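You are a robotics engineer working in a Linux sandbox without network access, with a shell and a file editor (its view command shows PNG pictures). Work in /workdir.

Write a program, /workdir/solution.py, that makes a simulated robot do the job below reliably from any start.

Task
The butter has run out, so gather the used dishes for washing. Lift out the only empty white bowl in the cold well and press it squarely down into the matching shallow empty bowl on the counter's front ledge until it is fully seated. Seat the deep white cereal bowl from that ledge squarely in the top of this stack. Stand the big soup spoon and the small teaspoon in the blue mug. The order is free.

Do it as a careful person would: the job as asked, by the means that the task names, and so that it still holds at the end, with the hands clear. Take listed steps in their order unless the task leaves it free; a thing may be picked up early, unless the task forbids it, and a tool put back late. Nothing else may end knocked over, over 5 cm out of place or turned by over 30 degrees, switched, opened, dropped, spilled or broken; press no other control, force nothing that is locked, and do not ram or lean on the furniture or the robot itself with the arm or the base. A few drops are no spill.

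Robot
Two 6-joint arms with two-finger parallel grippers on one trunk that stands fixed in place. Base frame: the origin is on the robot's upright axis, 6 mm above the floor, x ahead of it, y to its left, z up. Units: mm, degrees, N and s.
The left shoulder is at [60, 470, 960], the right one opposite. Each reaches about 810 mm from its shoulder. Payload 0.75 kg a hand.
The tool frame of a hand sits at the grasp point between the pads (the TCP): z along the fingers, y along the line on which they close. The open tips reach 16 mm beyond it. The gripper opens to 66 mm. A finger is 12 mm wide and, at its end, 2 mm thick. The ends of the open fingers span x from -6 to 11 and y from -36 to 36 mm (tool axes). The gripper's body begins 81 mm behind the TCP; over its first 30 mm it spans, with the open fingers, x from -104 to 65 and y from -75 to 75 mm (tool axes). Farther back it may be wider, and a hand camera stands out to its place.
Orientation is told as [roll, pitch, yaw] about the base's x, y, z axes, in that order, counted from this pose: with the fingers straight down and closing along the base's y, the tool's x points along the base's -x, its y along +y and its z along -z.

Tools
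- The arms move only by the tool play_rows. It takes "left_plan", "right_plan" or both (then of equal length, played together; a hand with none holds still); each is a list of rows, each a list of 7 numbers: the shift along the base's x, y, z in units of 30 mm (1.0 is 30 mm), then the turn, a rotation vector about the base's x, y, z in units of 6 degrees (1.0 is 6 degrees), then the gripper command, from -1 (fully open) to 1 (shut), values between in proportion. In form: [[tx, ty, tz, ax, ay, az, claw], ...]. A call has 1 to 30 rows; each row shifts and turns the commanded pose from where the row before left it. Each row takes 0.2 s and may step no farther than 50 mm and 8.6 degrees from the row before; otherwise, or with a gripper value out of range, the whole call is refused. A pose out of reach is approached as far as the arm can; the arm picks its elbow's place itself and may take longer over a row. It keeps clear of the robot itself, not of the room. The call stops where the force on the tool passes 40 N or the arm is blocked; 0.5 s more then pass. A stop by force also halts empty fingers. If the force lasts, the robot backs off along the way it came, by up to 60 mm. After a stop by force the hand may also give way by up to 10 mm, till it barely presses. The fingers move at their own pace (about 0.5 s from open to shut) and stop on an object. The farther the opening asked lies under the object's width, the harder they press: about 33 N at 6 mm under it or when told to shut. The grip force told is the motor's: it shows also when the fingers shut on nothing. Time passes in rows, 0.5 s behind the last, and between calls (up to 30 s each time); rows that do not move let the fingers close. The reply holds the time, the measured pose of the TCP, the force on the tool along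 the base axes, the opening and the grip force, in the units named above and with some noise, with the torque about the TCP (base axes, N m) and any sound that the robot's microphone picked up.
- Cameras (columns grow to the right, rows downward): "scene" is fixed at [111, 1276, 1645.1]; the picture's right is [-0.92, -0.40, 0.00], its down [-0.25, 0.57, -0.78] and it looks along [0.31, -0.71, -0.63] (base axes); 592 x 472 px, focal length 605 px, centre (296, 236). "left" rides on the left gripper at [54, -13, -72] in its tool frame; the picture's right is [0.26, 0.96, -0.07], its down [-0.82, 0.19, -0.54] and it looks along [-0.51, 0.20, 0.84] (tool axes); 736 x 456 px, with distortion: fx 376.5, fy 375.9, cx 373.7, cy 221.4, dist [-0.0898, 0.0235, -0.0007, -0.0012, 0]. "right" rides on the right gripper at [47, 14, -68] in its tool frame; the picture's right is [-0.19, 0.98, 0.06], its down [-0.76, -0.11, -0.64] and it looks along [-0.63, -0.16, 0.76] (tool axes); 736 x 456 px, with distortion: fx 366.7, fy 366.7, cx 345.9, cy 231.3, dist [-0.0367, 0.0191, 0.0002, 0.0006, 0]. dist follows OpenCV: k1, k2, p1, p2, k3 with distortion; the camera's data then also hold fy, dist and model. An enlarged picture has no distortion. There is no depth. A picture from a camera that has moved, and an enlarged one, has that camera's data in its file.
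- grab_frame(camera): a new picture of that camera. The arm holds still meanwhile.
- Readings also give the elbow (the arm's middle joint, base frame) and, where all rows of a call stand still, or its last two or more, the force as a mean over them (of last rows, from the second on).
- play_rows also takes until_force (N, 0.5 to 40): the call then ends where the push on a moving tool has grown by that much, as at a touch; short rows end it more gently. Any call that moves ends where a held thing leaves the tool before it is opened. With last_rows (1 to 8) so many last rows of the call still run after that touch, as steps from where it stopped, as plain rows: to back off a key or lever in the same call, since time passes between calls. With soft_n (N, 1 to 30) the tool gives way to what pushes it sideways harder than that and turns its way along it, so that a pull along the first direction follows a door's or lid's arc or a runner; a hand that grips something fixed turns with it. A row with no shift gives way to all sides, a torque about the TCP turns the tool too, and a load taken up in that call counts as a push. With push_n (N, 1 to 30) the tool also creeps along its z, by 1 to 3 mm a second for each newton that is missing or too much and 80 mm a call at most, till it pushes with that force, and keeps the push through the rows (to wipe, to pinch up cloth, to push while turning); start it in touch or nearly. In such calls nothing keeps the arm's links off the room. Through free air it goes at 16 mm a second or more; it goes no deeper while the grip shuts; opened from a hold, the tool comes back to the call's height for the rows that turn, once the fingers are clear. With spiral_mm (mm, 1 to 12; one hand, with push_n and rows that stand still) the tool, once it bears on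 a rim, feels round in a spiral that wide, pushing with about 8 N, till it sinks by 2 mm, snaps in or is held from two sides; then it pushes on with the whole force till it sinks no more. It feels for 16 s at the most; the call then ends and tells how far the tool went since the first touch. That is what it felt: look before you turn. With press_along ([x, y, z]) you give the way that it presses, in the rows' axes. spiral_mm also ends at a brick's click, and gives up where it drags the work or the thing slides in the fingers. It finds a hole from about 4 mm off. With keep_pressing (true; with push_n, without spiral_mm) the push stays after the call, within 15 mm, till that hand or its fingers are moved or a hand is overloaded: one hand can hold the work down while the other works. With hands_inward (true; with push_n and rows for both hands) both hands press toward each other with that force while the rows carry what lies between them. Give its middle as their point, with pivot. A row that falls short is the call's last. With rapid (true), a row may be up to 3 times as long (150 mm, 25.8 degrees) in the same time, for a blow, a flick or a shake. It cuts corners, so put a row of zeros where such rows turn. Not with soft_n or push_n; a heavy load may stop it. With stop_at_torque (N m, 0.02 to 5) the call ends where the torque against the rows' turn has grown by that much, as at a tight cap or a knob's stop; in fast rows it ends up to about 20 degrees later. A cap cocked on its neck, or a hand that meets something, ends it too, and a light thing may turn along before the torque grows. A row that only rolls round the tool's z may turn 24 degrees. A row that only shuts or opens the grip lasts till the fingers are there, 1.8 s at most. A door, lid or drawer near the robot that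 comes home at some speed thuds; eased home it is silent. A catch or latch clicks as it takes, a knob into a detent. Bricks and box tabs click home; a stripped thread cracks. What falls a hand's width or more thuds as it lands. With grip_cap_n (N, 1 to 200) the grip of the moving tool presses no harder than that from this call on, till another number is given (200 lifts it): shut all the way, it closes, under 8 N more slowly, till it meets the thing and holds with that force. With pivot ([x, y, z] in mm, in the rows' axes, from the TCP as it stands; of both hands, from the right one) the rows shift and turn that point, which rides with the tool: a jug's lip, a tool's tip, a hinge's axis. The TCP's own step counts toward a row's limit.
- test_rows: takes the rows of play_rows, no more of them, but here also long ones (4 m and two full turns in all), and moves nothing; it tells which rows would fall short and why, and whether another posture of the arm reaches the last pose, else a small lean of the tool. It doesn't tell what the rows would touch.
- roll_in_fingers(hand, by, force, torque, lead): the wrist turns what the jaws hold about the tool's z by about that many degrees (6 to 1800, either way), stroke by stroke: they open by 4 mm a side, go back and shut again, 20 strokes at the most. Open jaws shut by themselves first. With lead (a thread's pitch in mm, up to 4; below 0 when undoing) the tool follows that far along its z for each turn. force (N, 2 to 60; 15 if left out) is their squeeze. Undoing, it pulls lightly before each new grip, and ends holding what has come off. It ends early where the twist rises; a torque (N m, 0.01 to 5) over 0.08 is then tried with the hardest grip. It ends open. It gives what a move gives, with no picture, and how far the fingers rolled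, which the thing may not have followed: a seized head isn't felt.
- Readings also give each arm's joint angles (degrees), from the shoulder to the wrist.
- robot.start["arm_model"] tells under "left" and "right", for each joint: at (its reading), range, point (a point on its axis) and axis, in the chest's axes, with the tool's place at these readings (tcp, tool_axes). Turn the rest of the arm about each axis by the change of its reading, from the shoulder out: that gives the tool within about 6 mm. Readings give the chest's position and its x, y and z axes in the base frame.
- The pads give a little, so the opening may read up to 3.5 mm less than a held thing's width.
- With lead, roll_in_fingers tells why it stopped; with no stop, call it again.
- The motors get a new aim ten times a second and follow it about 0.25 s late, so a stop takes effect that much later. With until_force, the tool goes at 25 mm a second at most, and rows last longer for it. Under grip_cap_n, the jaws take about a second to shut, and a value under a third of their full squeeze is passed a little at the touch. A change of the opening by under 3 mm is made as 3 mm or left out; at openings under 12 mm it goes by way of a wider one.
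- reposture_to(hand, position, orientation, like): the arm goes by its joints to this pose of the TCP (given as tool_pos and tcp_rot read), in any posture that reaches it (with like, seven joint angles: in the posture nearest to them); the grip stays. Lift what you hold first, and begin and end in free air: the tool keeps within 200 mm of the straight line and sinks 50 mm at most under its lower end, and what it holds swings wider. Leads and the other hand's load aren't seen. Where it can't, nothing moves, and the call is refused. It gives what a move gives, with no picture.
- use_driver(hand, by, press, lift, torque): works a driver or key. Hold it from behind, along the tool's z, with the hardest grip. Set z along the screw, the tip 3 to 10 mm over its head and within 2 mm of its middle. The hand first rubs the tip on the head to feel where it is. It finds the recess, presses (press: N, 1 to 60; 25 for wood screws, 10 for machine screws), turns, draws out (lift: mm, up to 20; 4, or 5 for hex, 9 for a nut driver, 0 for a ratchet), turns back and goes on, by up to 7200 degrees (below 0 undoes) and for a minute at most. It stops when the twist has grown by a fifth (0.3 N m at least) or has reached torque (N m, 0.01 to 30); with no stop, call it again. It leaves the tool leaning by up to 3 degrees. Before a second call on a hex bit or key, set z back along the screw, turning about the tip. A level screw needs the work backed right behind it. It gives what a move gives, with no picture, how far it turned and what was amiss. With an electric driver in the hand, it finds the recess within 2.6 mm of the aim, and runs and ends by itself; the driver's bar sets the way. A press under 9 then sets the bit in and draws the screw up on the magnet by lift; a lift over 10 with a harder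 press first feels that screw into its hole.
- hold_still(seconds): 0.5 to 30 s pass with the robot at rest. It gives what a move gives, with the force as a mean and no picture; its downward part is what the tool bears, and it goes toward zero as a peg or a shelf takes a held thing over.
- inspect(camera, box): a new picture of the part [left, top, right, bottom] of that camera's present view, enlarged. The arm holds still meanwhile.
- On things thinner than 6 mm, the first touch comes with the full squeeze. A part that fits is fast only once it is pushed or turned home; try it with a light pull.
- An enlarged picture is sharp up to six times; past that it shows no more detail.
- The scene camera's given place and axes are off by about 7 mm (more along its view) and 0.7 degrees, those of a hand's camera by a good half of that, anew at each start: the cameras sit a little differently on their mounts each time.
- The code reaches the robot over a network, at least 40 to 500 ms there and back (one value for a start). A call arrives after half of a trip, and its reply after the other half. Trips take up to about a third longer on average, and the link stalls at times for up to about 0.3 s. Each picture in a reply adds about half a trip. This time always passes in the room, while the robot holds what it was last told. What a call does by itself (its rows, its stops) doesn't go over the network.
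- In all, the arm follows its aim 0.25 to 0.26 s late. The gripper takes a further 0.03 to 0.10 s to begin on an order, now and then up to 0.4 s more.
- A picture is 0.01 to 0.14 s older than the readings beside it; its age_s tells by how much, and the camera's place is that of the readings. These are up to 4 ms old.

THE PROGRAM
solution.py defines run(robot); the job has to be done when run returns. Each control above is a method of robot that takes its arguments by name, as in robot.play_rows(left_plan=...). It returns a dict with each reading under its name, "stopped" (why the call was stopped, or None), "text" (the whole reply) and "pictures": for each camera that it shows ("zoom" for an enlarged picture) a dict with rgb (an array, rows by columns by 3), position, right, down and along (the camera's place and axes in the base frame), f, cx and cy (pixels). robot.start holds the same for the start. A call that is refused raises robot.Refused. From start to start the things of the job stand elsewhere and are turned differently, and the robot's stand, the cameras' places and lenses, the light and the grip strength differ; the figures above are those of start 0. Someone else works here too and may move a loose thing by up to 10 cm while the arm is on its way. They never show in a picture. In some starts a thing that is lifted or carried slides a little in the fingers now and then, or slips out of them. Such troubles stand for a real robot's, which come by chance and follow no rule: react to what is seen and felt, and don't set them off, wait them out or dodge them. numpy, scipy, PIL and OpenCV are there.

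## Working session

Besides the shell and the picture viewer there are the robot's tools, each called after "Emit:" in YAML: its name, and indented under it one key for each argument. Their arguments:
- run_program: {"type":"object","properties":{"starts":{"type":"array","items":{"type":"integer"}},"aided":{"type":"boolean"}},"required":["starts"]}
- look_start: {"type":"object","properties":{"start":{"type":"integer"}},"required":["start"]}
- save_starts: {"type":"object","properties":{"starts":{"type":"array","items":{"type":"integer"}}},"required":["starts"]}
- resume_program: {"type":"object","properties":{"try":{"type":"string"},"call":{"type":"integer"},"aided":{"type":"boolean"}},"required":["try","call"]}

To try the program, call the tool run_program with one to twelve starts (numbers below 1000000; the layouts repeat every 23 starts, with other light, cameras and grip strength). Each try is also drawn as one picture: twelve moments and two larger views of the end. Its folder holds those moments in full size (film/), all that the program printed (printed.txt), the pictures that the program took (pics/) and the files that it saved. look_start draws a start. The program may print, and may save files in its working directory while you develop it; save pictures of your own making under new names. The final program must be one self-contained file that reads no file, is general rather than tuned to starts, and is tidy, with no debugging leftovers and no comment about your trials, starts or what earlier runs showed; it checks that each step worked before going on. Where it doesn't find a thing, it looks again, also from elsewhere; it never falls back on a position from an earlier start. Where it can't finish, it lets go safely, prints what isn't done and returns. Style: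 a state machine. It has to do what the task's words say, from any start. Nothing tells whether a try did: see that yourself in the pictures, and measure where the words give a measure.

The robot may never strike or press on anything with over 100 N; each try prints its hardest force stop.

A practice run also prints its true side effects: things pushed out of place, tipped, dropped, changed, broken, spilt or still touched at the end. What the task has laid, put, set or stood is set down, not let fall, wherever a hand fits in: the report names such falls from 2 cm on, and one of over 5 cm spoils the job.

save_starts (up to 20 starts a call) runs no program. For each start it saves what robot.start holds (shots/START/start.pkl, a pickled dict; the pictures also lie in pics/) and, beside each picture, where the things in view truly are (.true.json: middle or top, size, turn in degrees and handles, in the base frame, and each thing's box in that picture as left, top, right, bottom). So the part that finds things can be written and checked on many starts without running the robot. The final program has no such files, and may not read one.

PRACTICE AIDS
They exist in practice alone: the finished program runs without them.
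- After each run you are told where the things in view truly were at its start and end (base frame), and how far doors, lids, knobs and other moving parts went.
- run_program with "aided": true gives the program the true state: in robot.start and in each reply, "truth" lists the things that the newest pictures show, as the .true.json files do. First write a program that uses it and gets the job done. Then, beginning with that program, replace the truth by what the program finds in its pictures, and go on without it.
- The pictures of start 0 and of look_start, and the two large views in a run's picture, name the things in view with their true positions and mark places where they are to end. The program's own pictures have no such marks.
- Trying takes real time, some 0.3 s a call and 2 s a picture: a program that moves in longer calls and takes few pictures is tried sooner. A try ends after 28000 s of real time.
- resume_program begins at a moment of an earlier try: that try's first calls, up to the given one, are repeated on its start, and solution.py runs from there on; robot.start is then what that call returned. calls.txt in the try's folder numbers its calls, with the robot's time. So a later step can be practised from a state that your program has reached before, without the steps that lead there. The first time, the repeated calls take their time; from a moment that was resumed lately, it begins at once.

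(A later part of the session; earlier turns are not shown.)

View /workdir/runs/083_start192/film.png

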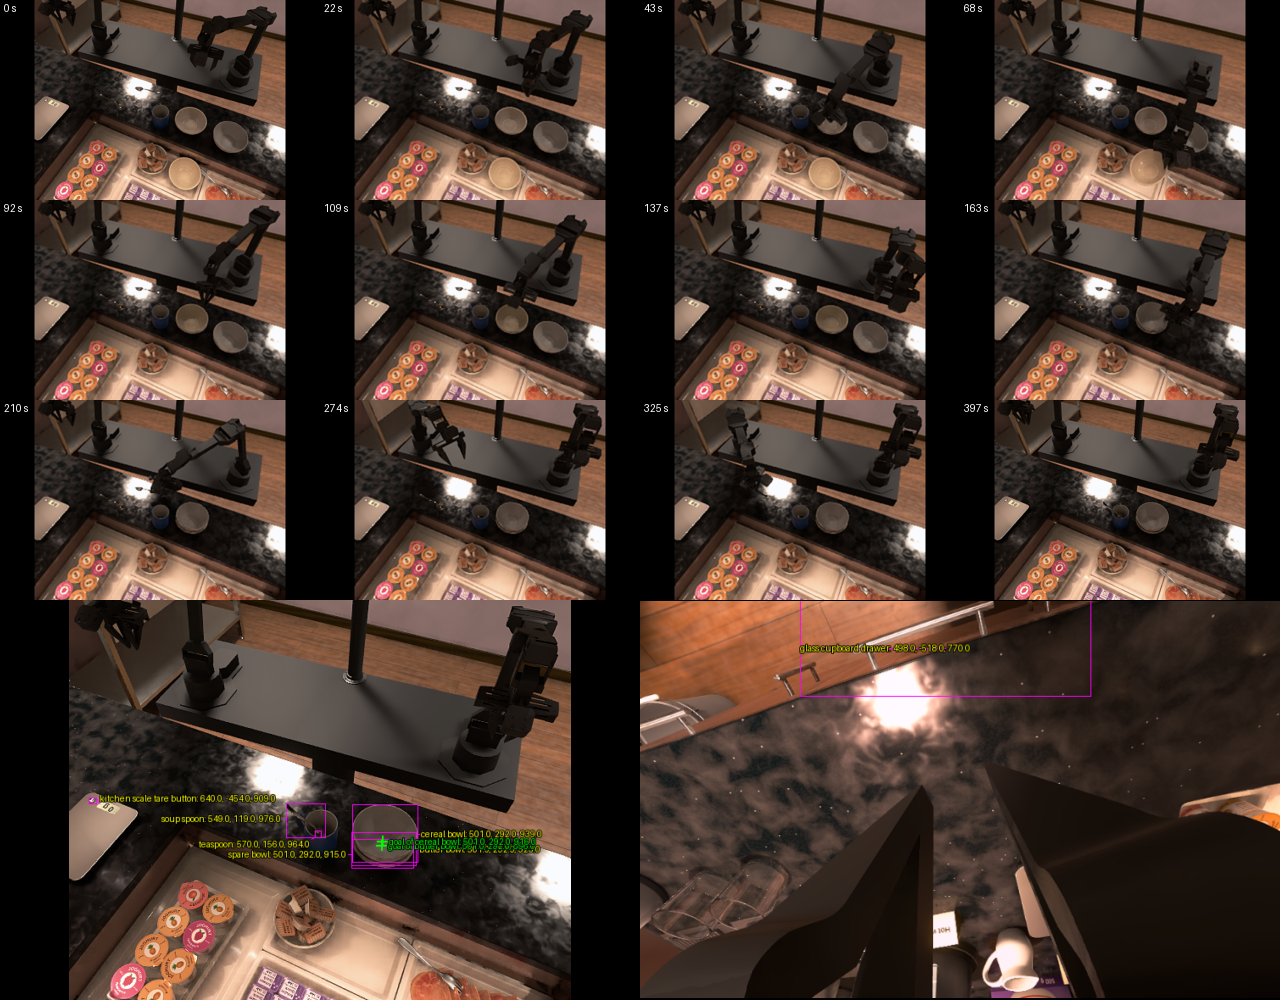

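Emit:
run_program:
  starts: [194,195,196,197,198,199,200,201,202,203,204,205]

```text
start 194: the program ran to its end; ended at 453 s after 289 calls; force stops 1, the hardest at 40 N; side effects: none; picture: runs/084_start194/film.png
truly, at the start (base frame, mm): butter bowl middle [611.0, -325.0, 789.0], turned -96.0 degrees; spare bowl top [402.0, -355.0, 904.0], turned -99.0 degrees; cereal bowl middle [422.0, -171.0, 932.0], turned -127.0 degrees; butter bowl top [611.0, -325.0, 770.0], turned -96.0 degrees; soup spoon middle [416.0, -848.0, 907.0], turned 90.0 degrees; teaspoon middle [312.0, -413.0, 905.0], turned -80.0 degrees; spare bowl middle [402.0, -355.0, 923.0], turned -99.0 degrees; mug middle [317.0, -567.0, 945.0], turned -150.0 degrees; side plate middle [374.0, 311.0, 939.0], turned -41.0 degrees; side plate middle [374.0, 311.0, 932.0], turned -46.0 degrees; side plate middle [374.0, 311.0, 926.0], turned -34.0 degrees; side plate middle [374.0, 311.0, 920.0], turned -34.0 degrees; side plate middle [374.0, 311.0, 914.0], turned -40.0 degrees; side plate middle [374.0, 311.0, 908.0], turned -54.0 degrees; side plate middle [660.0, 453.0, 908.0], turned -93.0 degrees; foil lid middle [558.0, -514.0, 825.0], its own corners [[530.0, -517.0, 827.0], [566.0, -543.0, 834.0], [587.0, -511.0, 823.0], [551.0, -488.0, 817.0]], 100% lying open
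truly, at the end (base frame, mm): butter bowl middle [399.0, -350.0, 931.0], turned -34.0 degrees; spare bowl top [399.0, -350.0, 904.0], turned -94.0 degrees; cereal bowl middle [399.0, -351.0, 947.0], turned -166.0 degrees; butter bowl top [399.0, -350.0, 912.0], turned -34.0 degrees; soup spoon middle [348.0, -548.0, 981.0], turned -157.0 degrees; mug top [332.0, -558.0, 905.0], turned -150.0 degrees; teaspoon middle [349.0, -552.0, 966.0], turned -150.0 degrees; mug middle [316.0, -567.0, 945.0], turned -150.0 degrees; spare bowl middle [399.0, -350.0, 923.0], turned -94.0 degrees; side plate middle [374.0, 311.0, 939.0], turned -41.0 degrees; side plate middle [374.0, 311.0, 932.0], turned -46.0 degrees; side plate middle [374.0, 311.0, 926.0], turned -34.0 degrees; side plate middle [374.0, 311.0, 920.0], turned -34.0 degrees; side plate middle [374.0, 311.0, 914.0], turned -40.0 degrees; side plate middle [374.0, 311.0, 908.0], turned -54.0 degrees; fridge thermostat middle [215.0, -641.0, 788.0], turned to -25.0 degrees (shut -75.0, open 75.0)
truly, parts that move: plate cupboard drawer slides from 0 (shut) to 475 (open) mm: 0 at the start, 0 to 0 on the way, 0 at the end; fridge switch turns from -10 (shut) to 10 (open) degrees: 10 at the start, 10 to 10 on the way, 10 at the end; fridge thermostat turns from -75 (shut) to 75 (open) degrees: -25 at the start, -25 to -25 on the way, -25 at the end; kitchen scale tare button slides from 0 (shut) to 2 (open) mm: -0 at the start, -0 to -0 on the way, -0 at the end
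All done.

start 195: the program ran to its end; ended at 370 s after 228 calls; force stops 0; side effects: none; picture: runs/084_start195/film.png
truly, at the start (base frame, mm): butter bowl middle [622.0, 350.0, 798.0], turned -89.0 degrees; spare bowl top [448.0, 286.0, 913.0], turned -176.0 degrees; cereal bowl middle [455.0, 481.0, 941.0], turned 119.0 degrees; butter bowl top [622.0, 350.0, 779.0], turned -89.0 degrees; soup spoon middle [478.0, -44.0, 916.0], turned 21.0 degrees; teaspoon middle [391.0, 80.0, 914.0], turned -176.0 degrees; spare bowl middle [448.0, 286.0, 932.0], turned -176.0 degrees; cold well thermostat middle [230.0, 494.0, 797.0], turned to -25.0 degrees (shut -75.0, open 75.0); mug middle [522.0, 110.0, 954.0], turned 76.0 degrees; kitchen scale tare button middle [625.0, -441.0, 926.0], slid to -0.0 (shut 0.0, open 2.0); cooling switch middle [229.0, 579.0, 799.0], turned to 10.0 degrees (shut -10.0, open 10.0); canopy light switch middle [222.0, 654.0, 799.0], turned to 10.0 degrees (shut -10.0, open 10.0)
truly, at the end (base frame, mm): butter bowl middle [444.0, 289.0, 940.0], turned -56.0 degrees; cereal bowl middle [444.0, 289.0, 956.0], turned 172.0 degrees; soup spoon middle [520.0, 63.0, 989.0], turned 111.0 degrees; teaspoon middle [543.0, 102.0, 981.0], turned -165.0 degrees; spare bowl middle [444.0, 289.0, 932.0], turned -176.0 degrees; kitchen scale tare button middle [625.0, -441.0, 926.0], slid to -0.0 (shut 0.0, open 2.0)
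truly, parts that move: cold well thermostat turns from -75 (shut) to 75 (open) degrees: -25 at the start, -25 to -25 on the way, -25 at the end; kitchen scale tare button slides from 0 (shut) to 2 (open) mm: -0 at the start, -0 to -0 on the way, -0 at the end; cooling switch turns from -10 (shut) to 10 (open) degrees: 10 at the start, 10 to 10 on the way, 10 at the end; canopy light switch turns from -10 (shut) to 10 (open) degrees: 10 at the start, 10 to 10 on the way, 10 at the end; fridge thermostat turns from -75 (shut) to 75 (open) degrees: -25 at the start, -25 to -25 on the way, -25 at the end; fridge switch turns from -10 (shut) to 10 (open) degrees: 10 at the start, 10 to 10 on the way, 10 at the end
All done.

start 196: the program ran to its end; ended at 363 s after 207 calls; force stops 0; side effects: none; picture: runs/084_start196/film.png
truly, at the start (base frame, mm): butter bowl middle [619.0, 333.0, 788.0], turned -86.0 degrees; spare bowl top [450.0, 312.0, 903.0], turned -90.0 degrees; cereal bowl middle [437.0, 481.0, 931.0], turned -95.0 degrees; butter bowl top [619.0, 333.0, 769.0], turned -86.0 degrees; soup spoon middle [302.0, 6.0, 906.0], turned 71.0 degrees; teaspoon middle [339.0, -176.0, 904.0], turned 31.0 degrees; spare bowl middle [450.0, 312.0, 922.0], turned -90.0 degrees; mug middle [454.0, 145.0, 945.0], turned 54.0 degrees; kitchen scale tare button middle [489.0, -378.0, 916.0], slid to -0.0 (shut 0.0, open 2.0); kitchen scale middle [591.0, -372.0, 906.0], turned -119.0 degrees; glass cupboard drawer middle [466.0, -528.0, 777.0], slid to 0.0 (shut 0.0, open 475.0); cold well thermostat middle [248.0, 518.0, 787.0], turned to -25.0 degrees (shut -75.0, open 75.0); foil lid middle [602.0, 213.0, 823.0], its own corners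 [[581.0, 232.0, 816.0], [587.0, 188.0, 813.0], [622.0, 194.0, 829.0], [615.0, 237.0, 832.0]], 100% lying open; foil lid middle [603.0, 183.0, 829.0], its own corners [[578.0, 182.0, 813.0], [594.0, 166.0, 853.0], [627.0, 184.0, 844.0], [611.0, 200.0, 806.0]], 64% lying open; foil lid middle [583.0, 141.0, 825.0], its own corners [[554.0, 137.0, 826.0], [592.0, 113.0, 834.0], [611.0, 145.0, 823.0], [574.0, 167.0, 817.0]], 100% lying open
truly, at the end (base frame, mm): butter bowl middle [456.0, 310.0, 930.0], turned -33.0 degrees; cereal bowl middle [456.0, 310.0, 946.0], turned -82.0 degrees; soup spoon middle [470.0, 139.0, 980.0], turned -159.0 degrees; teaspoon middle [464.0, 145.0, 970.0], turned -142.0 degrees; kitchen scale tare button middle [489.0, -378.0, 916.0], slid to -0.0 (shut 0.0, open 2.0); spare bowl middle [456.0, 310.0, 922.0], turned -93.0 degrees; kitchen scale middle [591.0, -372.0, 906.0], turned -119.0 degrees; glass cupboard drawer middle [466.0, -528.0, 777.0], slid to 0.0 (shut 0.0, open 475.0); mug middle [454.0, 145.0, 945.0], turned 54.0 degrees
truly, parts that move: kitchen scale tare button slides from 0 (shut) to 2 (open) mm: -0 at the start, -0 to -0 on the way, -0 at the end; glass cupboard drawer slides from 0 (shut) to 475 (open) mm: 0 at the start, 0 to 0 on the way, 0 at the end; cold well thermostat turns from -75 (shut) to 75 (open) degrees: -25 at the start, -25 to -25 on the way, -25 at the end; fridge thermostat turns from -75 (shut) to 75 (open) degrees: -25 at the start, -25 to -25 on the way, -25 at the end
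The butter bowl binds 2.0 mm short of its seat.
All done.

start 197: the program ran to its end; ended at 430 s after 229 calls; force stops 2, the hardest at 40 N; side effects: none; picture: runs/084_start197/film.png
truly, at the start (base frame, mm): butter bowl middle [656.0, 171.0, 784.0], turned -85.0 degrees; spare bowl top [442.0, 135.0, 899.0], turned -86.0 degrees; cereal bowl middle [439.0, 309.0, 927.0], turned 28.0 degrees; butter bowl top [656.0, 171.0, 765.0], turned -85.0 degrees; soup spoon middle [348.0, -107.0, 902.0], turned 179.0 degrees; teaspoon middle [527.0, -257.0, 900.0], turned 94.0 degrees; spare bowl middle [442.0, 135.0, 918.0], turned -86.0 degrees; mug middle [502.0, -82.0, 941.0], turned 180.0 degrees; fridge switch middle [274.0, -82.0, 786.0], turned to 10.0 degrees (shut -10.0, open 10.0); fridge thermostat middle [268.0, -167.0, 783.0], turned to -25.0 degrees (shut -75.0, open 75.0); cold well thermostat middle [262.0, 353.0, 783.0], turned to -25.0 degrees (shut -75.0, open 75.0); foil lid middle [602.0, -19.0, 821.0], its own corners [[574.0, -23.0, 822.0], [612.0, -47.0, 830.0], [630.0, -14.0, 819.0], [593.0, 8.0, 813.0]], 100% lying open; cooling switch middle [268.0, 438.0, 786.0], turned to 10.0 degrees (shut -10.0, open 10.0); cream cheese portion middle [602.0, -21.0, 813.0], turned -30.0 degrees
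truly, at the end (base frame, mm): butter bowl middle [443.0, 134.0, 926.0], turned -49.0 degrees; cereal bowl middle [443.0, 134.0, 942.0], turned -120.0 degrees; soup spoon middle [552.0, -74.0, 979.0], turned -167.0 degrees; mug top [520.0, -82.0, 900.0], turned 180.0 degrees; teaspoon middle [548.0, -83.0, 967.0], turned 176.0 degrees; kitchen scale tare button middle [527.0, -507.0, 912.0], slid to -0.0 (shut 0.0, open 2.0); kitchen scale middle [629.0, -507.0, 902.0], turned -122.0 degrees; spare bowl middle [443.0, 134.0, 918.0], turned -89.0 degrees; side plate middle [394.0, 840.0, 934.0], turned -94.0 degrees; side plate middle [394.0, 840.0, 928.0], turned -99.0 degrees; side plate middle [394.0, 840.0, 922.0], turned -87.0 degrees
truly, parts that move: fridge switch turns from -10 (shut) to 10 (open) degrees: 10 at the start, 10 to 10 on the way, 10 at the end; fridge thermostat turns from -75 (shut) to 75 (open) degrees: -25 at the start, -25 to -25 on the way, -25 at the end; cold well thermostat turns from -75 (shut) to 75 (open) degrees: -25 at the start, -25 to -25 on the way, -25 at the end; cooling switch turns from -10 (shut) to 10 (open) degrees: 10 at the start, 10 to 10 on the way, 10 at the end; canopy light switch turns from -10 (shut) to 10 (open) degrees: 10 at the start, 10 to 10 on the way, 10 at the end; kitchen scale tare button slides from 0 (shut) to 2 (open) mm: -0 at the start, -0 to -0 on the way, -0 at the end
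The butter bowl binds 1.7 mm short of its seat.
All done.

start 198: the program ran to its end; ended at 487 s after 261 calls; force stops 9, the hardest at 40 N; side effects: none; picture: runs/084_start198/film.png
truly, at the start (base frame, mm): butter bowl middle [636.0, 407.0, 794.0], turned -88.0 degrees; spare bowl top [474.0, 359.0, 909.0], turned 179.0 degrees; cereal bowl middle [437.0, 520.0, 937.0], turned -83.0 degrees; butter bowl top [636.0, 407.0, 775.0], turned -88.0 degrees; soup spoon middle [347.0, 143.0, 912.0], turned -113.0 degrees; teaspoon middle [478.0, -105.0, 910.0], turned -49.0 degrees; spare bowl middle [474.0, 359.0, 928.0], turned 179.0 degrees; mug middle [477.0, 112.0, 950.0], turned -74.0 degrees; serving fork middle [604.0, 548.0, 786.0], turned -104.0 degrees; kitchen scale tare button middle [575.0, -253.0, 922.0], slid to -0.0 (shut 0.0, open 2.0); foil lid middle [621.0, 279.0, 828.0], its own corners [[600.0, 297.0, 822.0], [608.0, 252.0, 819.0], [643.0, 261.0, 835.0], [633.0, 303.0, 837.0]], 100% lying open; foil lid middle [624.0, 249.0, 834.0], its own corners [[600.0, 246.0, 819.0], [616.0, 231.0, 858.0], [648.0, 251.0, 849.0], [631.0, 266.0, 812.0]], 64% lying open; glass cupboard drawer middle [528.0, -469.0, 782.0], slid to 0.0 (shut 0.0, open 475.0); cream cheese portion middle [627.0, 243.0, 830.0], turned -40.0 degrees; foil lid middle [607.0, 206.0, 830.0], its own corners [[578.0, 200.0, 832.0], [617.0, 178.0, 839.0], [635.0, 211.0, 828.0], [596.0, 231.0, 822.0]], 100% lying open
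truly, at the end (base frame, mm): butter bowl middle [470.0, 361.0, 936.0], turned -20.0 degrees; spare bowl top [470.0, 361.0, 909.0], turned 180.0 degrees; cereal bowl middle [470.0, 360.0, 952.0], turned -39.0 degrees; butter bowl top [470.0, 361.0, 917.0], turned -20.0 degrees; soup spoon middle [498.0, 118.0, 985.0], turned 172.0 degrees; mug top [472.0, 129.0, 910.0], turned -74.0 degrees; teaspoon middle [495.0, 142.0, 976.0], turned -159.0 degrees; spare bowl middle [470.0, 361.0, 928.0], turned 180.0 degrees; kitchen scale tare button middle [575.0, -253.0, 922.0], slid to -0.0 (shut 0.0, open 2.0); glass cupboard drawer middle [528.0, -469.0, 782.0], slid to 0.0 (shut 0.0, open 475.0); mug middle [477.0, 112.0, 950.0], turned -74.0 degrees
truly, parts that move: kitchen scale tare button slides from 0 (shut) to 2 (open) mm: -0 at the start, -0 to -0 on the way, -0 at the end; glass cupboard drawer slides from 0 (shut) to 475 (open) mm: 0 at the start, 0 to 0 on the way, 0 at the end
Setback: the teaspoon is not seen where it was
Setback: the left hand has lost its hold
Setback: the left hand has lost its hold
All done.

start 199: the program ran to its end; ended at 393 s after 218 calls; force stops 0; side effects: none; picture: runs/084_start199/film.png
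truly, at the start (base frame, mm): butter bowl middle [641.0, 255.0, 799.0], turned -82.0 degrees; spare bowl top [461.0, 204.0, 914.0], turned 109.0 degrees; cereal bowl middle [458.0, 387.0, 942.0], turned 112.0 degrees; butter bowl top [641.0, 255.0, 780.0], turned -82.0 degrees; soup spoon middle [396.0, -105.0, 918.0], turned 102.0 degrees; mug top [525.0, -58.0, 915.0], turned -170.0 degrees; teaspoon middle [493.0, -207.0, 915.0], turned -62.0 degrees; spare bowl middle [461.0, 204.0, 933.0], turned 109.0 degrees; mug middle [507.0, -61.0, 956.0], turned -170.0 degrees; fridge switch middle [268.0, -14.0, 801.0], turned to 10.0 degrees (shut -10.0, open 10.0); fridge thermostat middle [263.0, -99.0, 798.0], turned to -25.0 degrees (shut -75.0, open 75.0); cold well thermostat middle [246.0, 420.0, 798.0], turned to -25.0 degrees (shut -75.0, open 75.0); cooling switch middle [250.0, 506.0, 801.0], turned to 10.0 degrees (shut -10.0, open 10.0); foil lid middle [594.0, 56.0, 836.0], its own corners [[566.0, 51.0, 838.0], [605.0, 28.0, 845.0], [623.0, 62.0, 834.0], [585.0, 82.0, 828.0]], 100% lying open; foil lid middle [611.0, 129.0, 834.0], its own corners [[589.0, 148.0, 827.0], [597.0, 103.0, 824.0], [632.0, 111.0, 840.0], [623.0, 154.0, 843.0]], 100% lying open
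truly, at the end (base frame, mm): butter bowl middle [463.0, 197.0, 942.0], turned -57.0 degrees; spare bowl top [463.0, 198.0, 914.0], turned 103.0 degrees; cereal bowl middle [463.0, 198.0, 957.0], turned -180.0 degrees; butter bowl top [463.0, 197.0, 923.0], turned -57.0 degrees; soup spoon middle [545.0, -42.0, 989.0], turned -138.0 degrees; mug top [525.0, -59.0, 915.0], turned -171.0 degrees; teaspoon middle [551.0, -53.0, 982.0], turned -172.0 degrees; spare bowl middle [463.0, 198.0, 933.0], turned 103.0 degrees
truly, parts that move: fridge switch turns from -10 (shut) to 10 (open) degrees: 10 at the start, 10 to 10 on the way, 10 at the end; fridge thermostat turns from -75 (shut) to 75 (open) degrees: -25 at the start, -25 to -25 on the way, -25 at the end; cold well thermostat turns from -75 (shut) to 75 (open) degrees: -25 at the start, -25 to -25 on the way, -25 at the end; cooling switch turns from -10 (shut) to 10 (open) degrees: 10 at the start, 10 to 10 on the way, 10 at the end; glass cupboard drawer slides from 0 (shut) to 475 (open) mm: 0 at the start, 0 to 0 on the way, 0 at the end
The butter bowl binds 2.2 mm short of its seat.
Setback: the soup spoon is not seen where it was
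All done.

start 200: the program ran to its end; ended at 527 s after 271 calls; force stops 3, the hardest at 40 N; side effects: none; picture: runs/084_start200/film.png
truly, at the start (base frame, mm): butter bowl middle [641.0, 556.0, 784.0], turned -84.0 degrees; spare bowl top [438.0, 483.0, 899.0], turned -86.0 degrees; cereal bowl middle [425.0, 677.0, 927.0], turned 51.0 degrees; butter bowl top [641.0, 556.0, 765.0], turned -84.0 degrees; soup spoon middle [344.0, 301.0, 902.0], turned -78.0 degrees; teaspoon middle [510.0, 37.0, 900.0], turned 26.0 degrees; spare bowl middle [438.0, 483.0, 918.0], turned -86.0 degrees; mug middle [536.0, 236.0, 940.0], turned 74.0 degrees; foil lid middle [613.0, 354.0, 820.0], its own corners [[585.0, 347.0, 822.0], [625.0, 327.0, 829.0], [640.0, 362.0, 819.0], [601.0, 379.0, 812.0]], 100% lying open; foil lid middle [627.0, 399.0, 824.0], its own corners [[603.0, 395.0, 809.0], [621.0, 380.0, 849.0], [652.0, 402.0, 840.0], [634.0, 416.0, 802.0]], 64% lying open; foil lid middle [623.0, 428.0, 818.0], its own corners [[600.0, 445.0, 812.0], [611.0, 401.0, 809.0], [646.0, 412.0, 825.0], [634.0, 454.0, 827.0]], 100% lying open; cream cheese portion middle [631.0, 392.0, 820.0], turned -36.0 degrees; cream cheese portion middle [626.0, 430.0, 811.0], turned -74.0 degrees; foil lid middle [642.0, 360.0, 821.0], its own corners [[633.0, 344.0, 843.0], [652.0, 385.0, 837.0], [651.0, 376.0, 799.0], [632.0, 338.0, 806.0]], 21% lying open; foil lid middle [632.0, 390.0, 804.0], its own corners [[604.0, 381.0, 804.0], [643.0, 366.0, 821.0], [659.0, 399.0, 805.0], [620.0, 412.0, 789.0]], 100% lying open; cream cheese portion middle [649.0, 357.0, 821.0], turned 64.0 degrees
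truly, at the end (base frame, mm): butter bowl middle [445.0, 485.0, 927.0], turned -26.0 degrees; spare bowl top [445.0, 485.0, 899.0], turned -86.0 degrees; cereal bowl middle [446.0, 485.0, 942.0], turned 14.0 degrees; butter bowl top [445.0, 485.0, 908.0], turned -26.0 degrees; soup spoon middle [556.0, 244.0, 982.0], turned -146.0 degrees; teaspoon middle [550.0, 198.0, 968.0], turned 136.0 degrees; spare bowl middle [445.0, 485.0, 918.0], turned -86.0 degrees; mug middle [536.0, 236.0, 940.0], turned 74.0 degrees
truly, parts that move: kitchen scale tare button slides from 0 (shut) to 2 (open) mm: -0 at the start, -0 to -0 on the way, -0 at the end; fridge thermostat turns from -75 (shut) to 75 (open) degrees: -25 at the start, -25 to -25 on the way, -25 at the end; cold well thermostat turns from -75 (shut) to 75 (open) degrees: -25 at the start, -25 to -25 on the way, -25 at the end
The butter bowl binds 2.0 mm short of its seat.
All done.

start 201: the program ran to its end; ended at 332 s after 212 calls; force stops 0; side effects: none; picture: runs/084_start201/film.png
truly, at the start (base frame, mm): butter bowl middle [663.0, 396.0, 794.0], turned -96.0 degrees; spare bowl top [416.0, 372.0, 909.0], turned -9.0 degrees; cereal bowl middle [477.0, 547.0, 937.0], turned 137.0 degrees; butter bowl top [663.0, 396.0, 775.0], turned -96.0 degrees; soup spoon middle [335.0, -31.0, 912.0], turned 78.0 degrees; teaspoon middle [335.0, 184.0, 910.0], turned -75.0 degrees; spare bowl middle [416.0, 372.0, 928.0], turned -9.0 degrees; kitchen scale tare button middle [557.0, -423.0, 922.0], slid to -0.0 (shut 0.0, open 2.0); mug middle [495.0, 126.0, 950.0], turned -5.0 degrees; mug middle [567.0, -686.0, 950.0], turned -113.0 degrees; kitchen scale middle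 [606.0, -333.0, 912.0], turned -61.0 degrees; fridge switch middle [269.0, 159.0, 795.0], turned to 10.0 degrees (shut -10.0, open 10.0)
truly, at the end (base frame, mm): butter bowl middle [411.0, 378.0, 936.0], turned -47.0 degrees; spare bowl top [411.0, 378.0, 909.0], turned -7.0 degrees; cereal bowl middle [412.0, 378.0, 952.0], turned 155.0 degrees; butter bowl top [411.0, 378.0, 917.0], turned -47.0 degrees; soup spoon middle [460.0, 96.0, 993.0], turned 78.0 degrees; teaspoon middle [501.0, 127.0, 975.0], turned 174.0 degrees; spare bowl middle [411.0, 378.0, 928.0], turned -7.0 degrees; kitchen scale tare button middle [557.0, -423.0, 922.0], slid to -0.0 (shut 0.0, open 2.0); mug middle [567.0, -686.0, 950.0], turned -113.0 degrees; kitchen scale middle [606.0, -333.0, 912.0], turned -61.0 degrees; mug middle [495.0, 126.0, 950.0], turned -5.0 degrees
truly, parts that move: kitchen scale tare button slides from 0 (shut) to 2 (open) mm: -0 at the start, -0 to -0 on the way, -0 at the end; fridge switch turns from -10 (shut) to 10 (open) degrees: 10 at the start, 10 to 10 on the way, 10 at the end; cold well thermostat turns from -75 (shut) to 75 (open) degrees: -25 at the start, -25 to -25 on the way, -25 at the end; cooling switch turns from -10 (shut) to 10 (open) degrees: 10 at the start, 10 to 10 on the way, 10 at the end; fridge thermostat turns from -75 (shut) to 75 (open) degrees: -25 at the start, -25 to -25 on the way, -25 at the end; glass cupboard drawer slides from 0 (shut) to 475 (open) mm: 0 at the start, 0 to 0 on the way, 0 at the end
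All done.

start 202: the program ran to its end; ended at 374 s after 220 calls; force stops 0; side effects: none; picture: runs/084_start202/film.png
truly, at the start (base frame, mm): butter bowl middle [637.0, -279.0, 798.0], turned -102.0 degrees; spare bowl top [400.0, -309.0, 913.0], turned -91.0 degrees; cereal bowl middle [446.0, -124.0, 941.0], turned 74.0 degrees; butter bowl top [637.0, -279.0, 779.0], turned -102.0 degrees; soup spoon middle [278.0, -509.0, 916.0], turned 107.0 degrees; mug top [451.0, -500.0, 914.0], turned 156.0 degrees; teaspoon middle [400.0, -704.0, 914.0], turned -57.0 degrees; side plate middle [472.0, 413.0, 948.0], turned -102.0 degrees; side plate middle [472.0, 413.0, 942.0], turned -106.0 degrees; side plate middle [472.0, 413.0, 935.0], turned -95.0 degrees; side plate middle [472.0, 413.0, 929.0], turned -94.0 degrees; spare bowl middle [400.0, -309.0, 932.0], turned -91.0 degrees; side plate middle [472.0, 413.0, 923.0], turned -100.0 degrees; side plate middle [472.0, 413.0, 917.0], turned -114.0 degrees; mug middle [435.0, -492.0, 954.0], turned 156.0 degrees; plate cupboard drawer middle [561.0, 453.0, 787.0], slid to 0.0 (shut 0.0, open 475.0)
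truly, at the end (base frame, mm): butter bowl middle [400.0, -302.0, 940.0], turned 70.0 degrees; spare bowl top [400.0, -302.0, 913.0], turned -90.0 degrees; cereal bowl middle [401.0, -302.0, 956.0], turned 55.0 degrees; butter bowl top [400.0, -302.0, 922.0], turned 70.0 degrees; soup spoon middle [475.0, -511.0, 997.0], turned 159.0 degrees; mug top [451.0, -500.0, 914.0], turned 156.0 degrees; teaspoon middle [476.0, -511.0, 981.0], turned 155.0 degrees; mug middle [435.0, -492.0, 954.0], turned 156.0 degrees; side plate middle [472.0, 413.0, 948.0], turned -102.0 degrees; side plate middle [472.0, 413.0, 942.0], turned -106.0 degrees; side plate middle [472.0, 413.0, 935.0], turned -95.0 degrees; side plate middle [472.0, 413.0, 929.0], turned -94.0 degrees; side plate middle [472.0, 413.0, 923.0], turned -100.0 degrees; spare bowl middle [400.0, -302.0, 932.0], turned -90.0 degrees; side plate middle [472.0, 413.0, 917.0], turned -114.0 degrees; fridge thermostat middle [218.0, -569.0, 797.0], turned to -25.0 degrees (shut -75.0, open 75.0)
truly, parts that move: plate cupboard drawer slides from 0 (shut) to 475 (open) mm: 0 at the start, 0 to 0 on the way, 0 at the end; kitchen scale tare button slides from 0 (shut) to 2 (open) mm: -0 at the start, -0 to -0 on the way, -0 at the end; fridge thermostat turns from -75 (shut) to 75 (open) degrees: -25 at the start, -25 to -25 on the way, -25 at the end; fridge switch turns from -10 (shut) to 10 (open) degrees: 10 at the start, 10 to 10 on the way, 10 at the end
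The butter bowl binds 1.9 mm short of its seat.
All done.

start 203: the program ran to its end; ended at 294 s after 196 calls; force stops 2, the hardest at 40 N; side effects: none; picture: runs/084_start203/film.png
truly, at the start (base frame, mm): butter bowl middle [690.0, 643.0, 797.0], turned -87.0 degrees; spare bowl top [518.0, 607.0, 912.0], turned -78.0 degrees; cereal bowl middle [508.0, 803.0, 940.0], turned -88.0 degrees; butter bowl top [690.0, 643.0, 778.0], turned -87.0 degrees; soup spoon middle [341.0, 442.0, 916.0], turned -92.0 degrees; teaspoon middle [452.0, 169.0, 913.0], turned -78.0 degrees; tumbler middle [506.0, -586.0, 949.0], turned -93.0 degrees; mug middle [604.0, -431.0, 954.0], turned -113.0 degrees; cold well thermostat middle [325.0, 850.0, 796.0], turned to -25.0 degrees (shut -75.0, open 75.0); cooling switch middle [337.0, 934.0, 799.0], turned to 10.0 degrees (shut -10.0, open 10.0); spare bowl middle [518.0, 607.0, 931.0], turned -78.0 degrees; orange juice paddle middle [693.0, -666.0, 1081.0], turned to -0.0 degrees (shut 0.0, open 22.0)
truly, at the end (base frame, mm): butter bowl middle [520.0, 607.0, 940.0], turned 102.0 degrees; cereal bowl middle [520.0, 607.0, 956.0], turned -114.0 degrees; soup spoon middle [550.0, 422.0, 990.0], turned 176.0 degrees; teaspoon middle [547.0, 428.0, 980.0], turned -154.0 degrees; mug middle [503.0, 425.0, 954.0], turned 172.0 degrees; tumbler middle [506.0, -586.0, 949.0], turned -93.0 degrees; spare bowl middle [519.0, 607.0, 931.0], turned -78.0 degrees; mug middle [604.0, -431.0, 954.0], turned -113.0 degrees; orange juice paddle middle [693.0, -666.0, 1081.0], turned to -0.0 degrees (shut 0.0, open 22.0)
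truly, parts that move: cold well thermostat turns from -75 (shut) to 75 (open) degrees: -25 at the start, -25 to -25 on the way, -25 at the end; cooling switch turns from -10 (shut) to 10 (open) degrees: 10 at the start, 10 to 10 on the way, 10 at the end; orange juice paddle turns from 0 (shut) to 22 (open) degrees: -0 at the start, -0 to -0 on the way, -0 at the end; fridge switch turns from -10 (shut) to 10 (open) degrees: 10 at the start, 10 to 10 on the way, 10 at the end; fridge thermostat turns from -75 (shut) to 75 (open) degrees: -25 at the start, -25 to -25 on the way, -25 at the end
All done.

start 204: the program ran to its end; ended at 357 s after 207 calls; force stops 4, the hardest at 40 N; side effects: none; picture: runs/084_start204/film.png
truly, at the start (base frame, mm): butter bowl middle [608.0, 589.0, 799.0], turned -89.0 degrees; spare bowl top [404.0, 543.0, 914.0], turned -87.0 degrees; cereal bowl middle [410.0, 727.0, 942.0], turned 173.0 degrees; butter bowl top [608.0, 589.0, 780.0], turned -89.0 degrees; soup spoon middle [319.0, 357.0, 917.0], turned 73.0 degrees; teaspoon middle [339.0, 189.0, 915.0], turned -95.0 degrees; spare bowl middle [404.0, 543.0, 933.0], turned -87.0 degrees; mug middle [436.0, 314.0, 955.0], turned -108.0 degrees; foil lid middle [585.0, 467.0, 833.0], its own corners [[563.0, 485.0, 827.0], [572.0, 440.0, 824.0], [607.0, 450.0, 840.0], [596.0, 492.0, 842.0]], 100% lying open; foil lid middle [588.0, 437.0, 839.0], its own corners [[564.0, 434.0, 824.0], [581.0, 419.0, 864.0], [613.0, 441.0, 855.0], [595.0, 454.0, 817.0]], 64% lying open; foil lid middle [572.0, 394.0, 835.0], its own corners [[544.0, 387.0, 837.0], [584.0, 366.0, 844.0], [600.0, 400.0, 834.0], [561.0, 419.0, 827.0]], 100% lying open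; cream cheese portion middle [592.0, 431.0, 835.0], turned -38.0 degrees; tumbler middle [574.0, -659.0, 957.0], turned -85.0 degrees; foil lid middle [601.0, 399.0, 836.0], its own corners [[592.0, 383.0, 858.0], [612.0, 423.0, 852.0], [611.0, 415.0, 814.0], [591.0, 377.0, 821.0]], 21% lying open; foil lid middle [592.0, 429.0, 819.0], its own corners [[564.0, 421.0, 819.0], [603.0, 405.0, 836.0], [620.0, 437.0, 820.0], [582.0, 451.0, 804.0]], 100% lying open; cream cheese portion middle [609.0, 395.0, 836.0], turned 62.0 degrees
truly, at the end (base frame, mm): butter bowl middle [398.0, 546.0, 941.0], turned -47.0 degrees; spare bowl top [398.0, 546.0, 914.0], turned -87.0 degrees; cereal bowl middle [398.0, 546.0, 957.0], turned 139.0 degrees; butter bowl top [398.0, 546.0, 922.0], turned -47.0 degrees; soup spoon middle [435.0, 298.0, 994.0], turned 88.0 degrees; mug top [442.0, 331.0, 915.0], turned -108.0 degrees; teaspoon middle [462.0, 312.0, 982.0], turned 138.0 degrees; spare bowl middle [398.0, 546.0, 933.0], turned -87.0 degrees; mug middle [436.0, 314.0, 955.0], turned -108.0 degrees; tumbler middle [574.0, -659.0, 957.0], turned -85.0 degrees; mug middle [651.0, -492.0, 955.0], turned -105.0 degrees; foil lid middle [572.0, 394.0, 835.0], its own corners [[544.0, 387.0, 837.0], [584.0, 366.0, 844.0], [600.0, 400.0, 834.0], [561.0, 419.0, 827.0]], 100% lying open; foil lid middle [585.0, 467.0, 833.0], its own corners [[563.0, 485.0, 827.0], [572.0, 440.0, 824.0], [607.0, 450.0, 840.0], [596.0, 492.0, 842.0]], 100% lying open; cream cheese portion middle [592.0, 431.0, 835.0], turned -39.0 degrees; kitchen scale tare button middle [586.0, -228.0, 927.0], slid to -0.0 (shut 0.0, open 2.0); foil lid middle [592.0, 429.0, 819.0], its own corners [[564.0, 421.0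, 819.0], [603.0, 405.0, 836.0], [620.0, 437.0, 820.0], [582.0, 451.0, 804.0]], 100% lying open
truly, parts that move: kitchen scale tare button slides from 0 (shut) to 2 (open) mm: -0 at the start, -0 to -0 on the way, -0 at the end; cooling switch turns from -10 (shut) to 10 (open) degrees: 10 at the start, 10 to 10 on the way, 10 at the end; glass cupboard drawer slides from 0 (shut) to 475 (open) mm: 0 at the start, 0 to 0 on the way, 0 at the end; fridge thermostat turns from -75 (shut) to 75 (open) degrees: -25 at the start, -25 to -25 on the way, -25 at the end
All done.

start 205: the program ran to its end; ended at 424 s after 242 calls; force stops 4, the hardest at 40 N; side effects: none; picture: runs/084_start205/film.png
truly, at the start (base frame, mm): butter bowl middle [619.0, 634.0, 787.0], turned -83.0 degrees; spare bowl top [440.0, 592.0, 902.0], turned -178.0 degrees; cereal bowl middle [363.0, 778.0, 930.0], turned -104.0 degrees; butter bowl top [619.0, 634.0, 768.0], turned -83.0 degrees; soup spoon middle [354.0, 454.0, 906.0], turned -170.0 degrees; teaspoon middle [527.0, 214.0, 903.0], turned 86.0 degrees; mug middle [443.0, 373.0, 944.0], turned -65.0 degrees; spare bowl middle [440.0, 592.0, 921.0], turned -178.0 degrees; tumbler middle [613.0, -610.0, 941.0], turned -84.0 degrees; mug middle [685.0, -441.0, 944.0], turned -104.0 degrees
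truly, at the end (base frame, mm): butter bowl middle [441.0, 590.0, 930.0], turned -34.0 degrees; spare bowl top [441.0, 590.0, 902.0], turned -174.0 degrees; cereal bowl middle [441.0, 590.0, 945.0], turned -84.0 degrees; butter bowl top [441.0, 590.0, 911.0], turned -34.0 degrees; soup spoon middle [446.0, 421.0, 984.0], turned -126.0 degrees; teaspoon middle [452.0, 371.0, 969.0], turned 151.0 degrees; mug middle [443.0, 373.0, 944.0], turned -65.0 degrees; spare bowl middle [441.0, 590.0, 921.0], turned -174.0 degrees; tumbler middle [613.0, -610.0, 941.0], turned -84.0 degrees; foil lid middle [580.0, 442.0, 824.0], its own corners [[552.0, 435.0, 826.0], [593.0, 415.0, 833.0], [608.0, 450.0, 822.0], [569.0, 467.0, 816.0]], 100% lying open; foil lid middle [595.0, 486.0, 828.0], its own corners [[571.0, 483.0, 813.0], [588.0, 468.0, 852.0], [620.0, 490.0, 843.0], [602.0, 504.0, 806.0]], 64% lying open; mug middle [685.0, -441.0, 944.0], turned -104.0 degrees
truly, parts that move: cold well thermostat turns from -75 (shut) to 75 (open) degrees: -25 at the start, -25 to -25 on the way, -25 at the end; kitchen scale tare button slides from 0 (shut) to 2 (open) mm: -0 at the start, -0 to -0 on the way, -0 at the end
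The butter bowl binds 2.6 mm short of its seat.
Setback: the left hand has lost its hold
All done.
```

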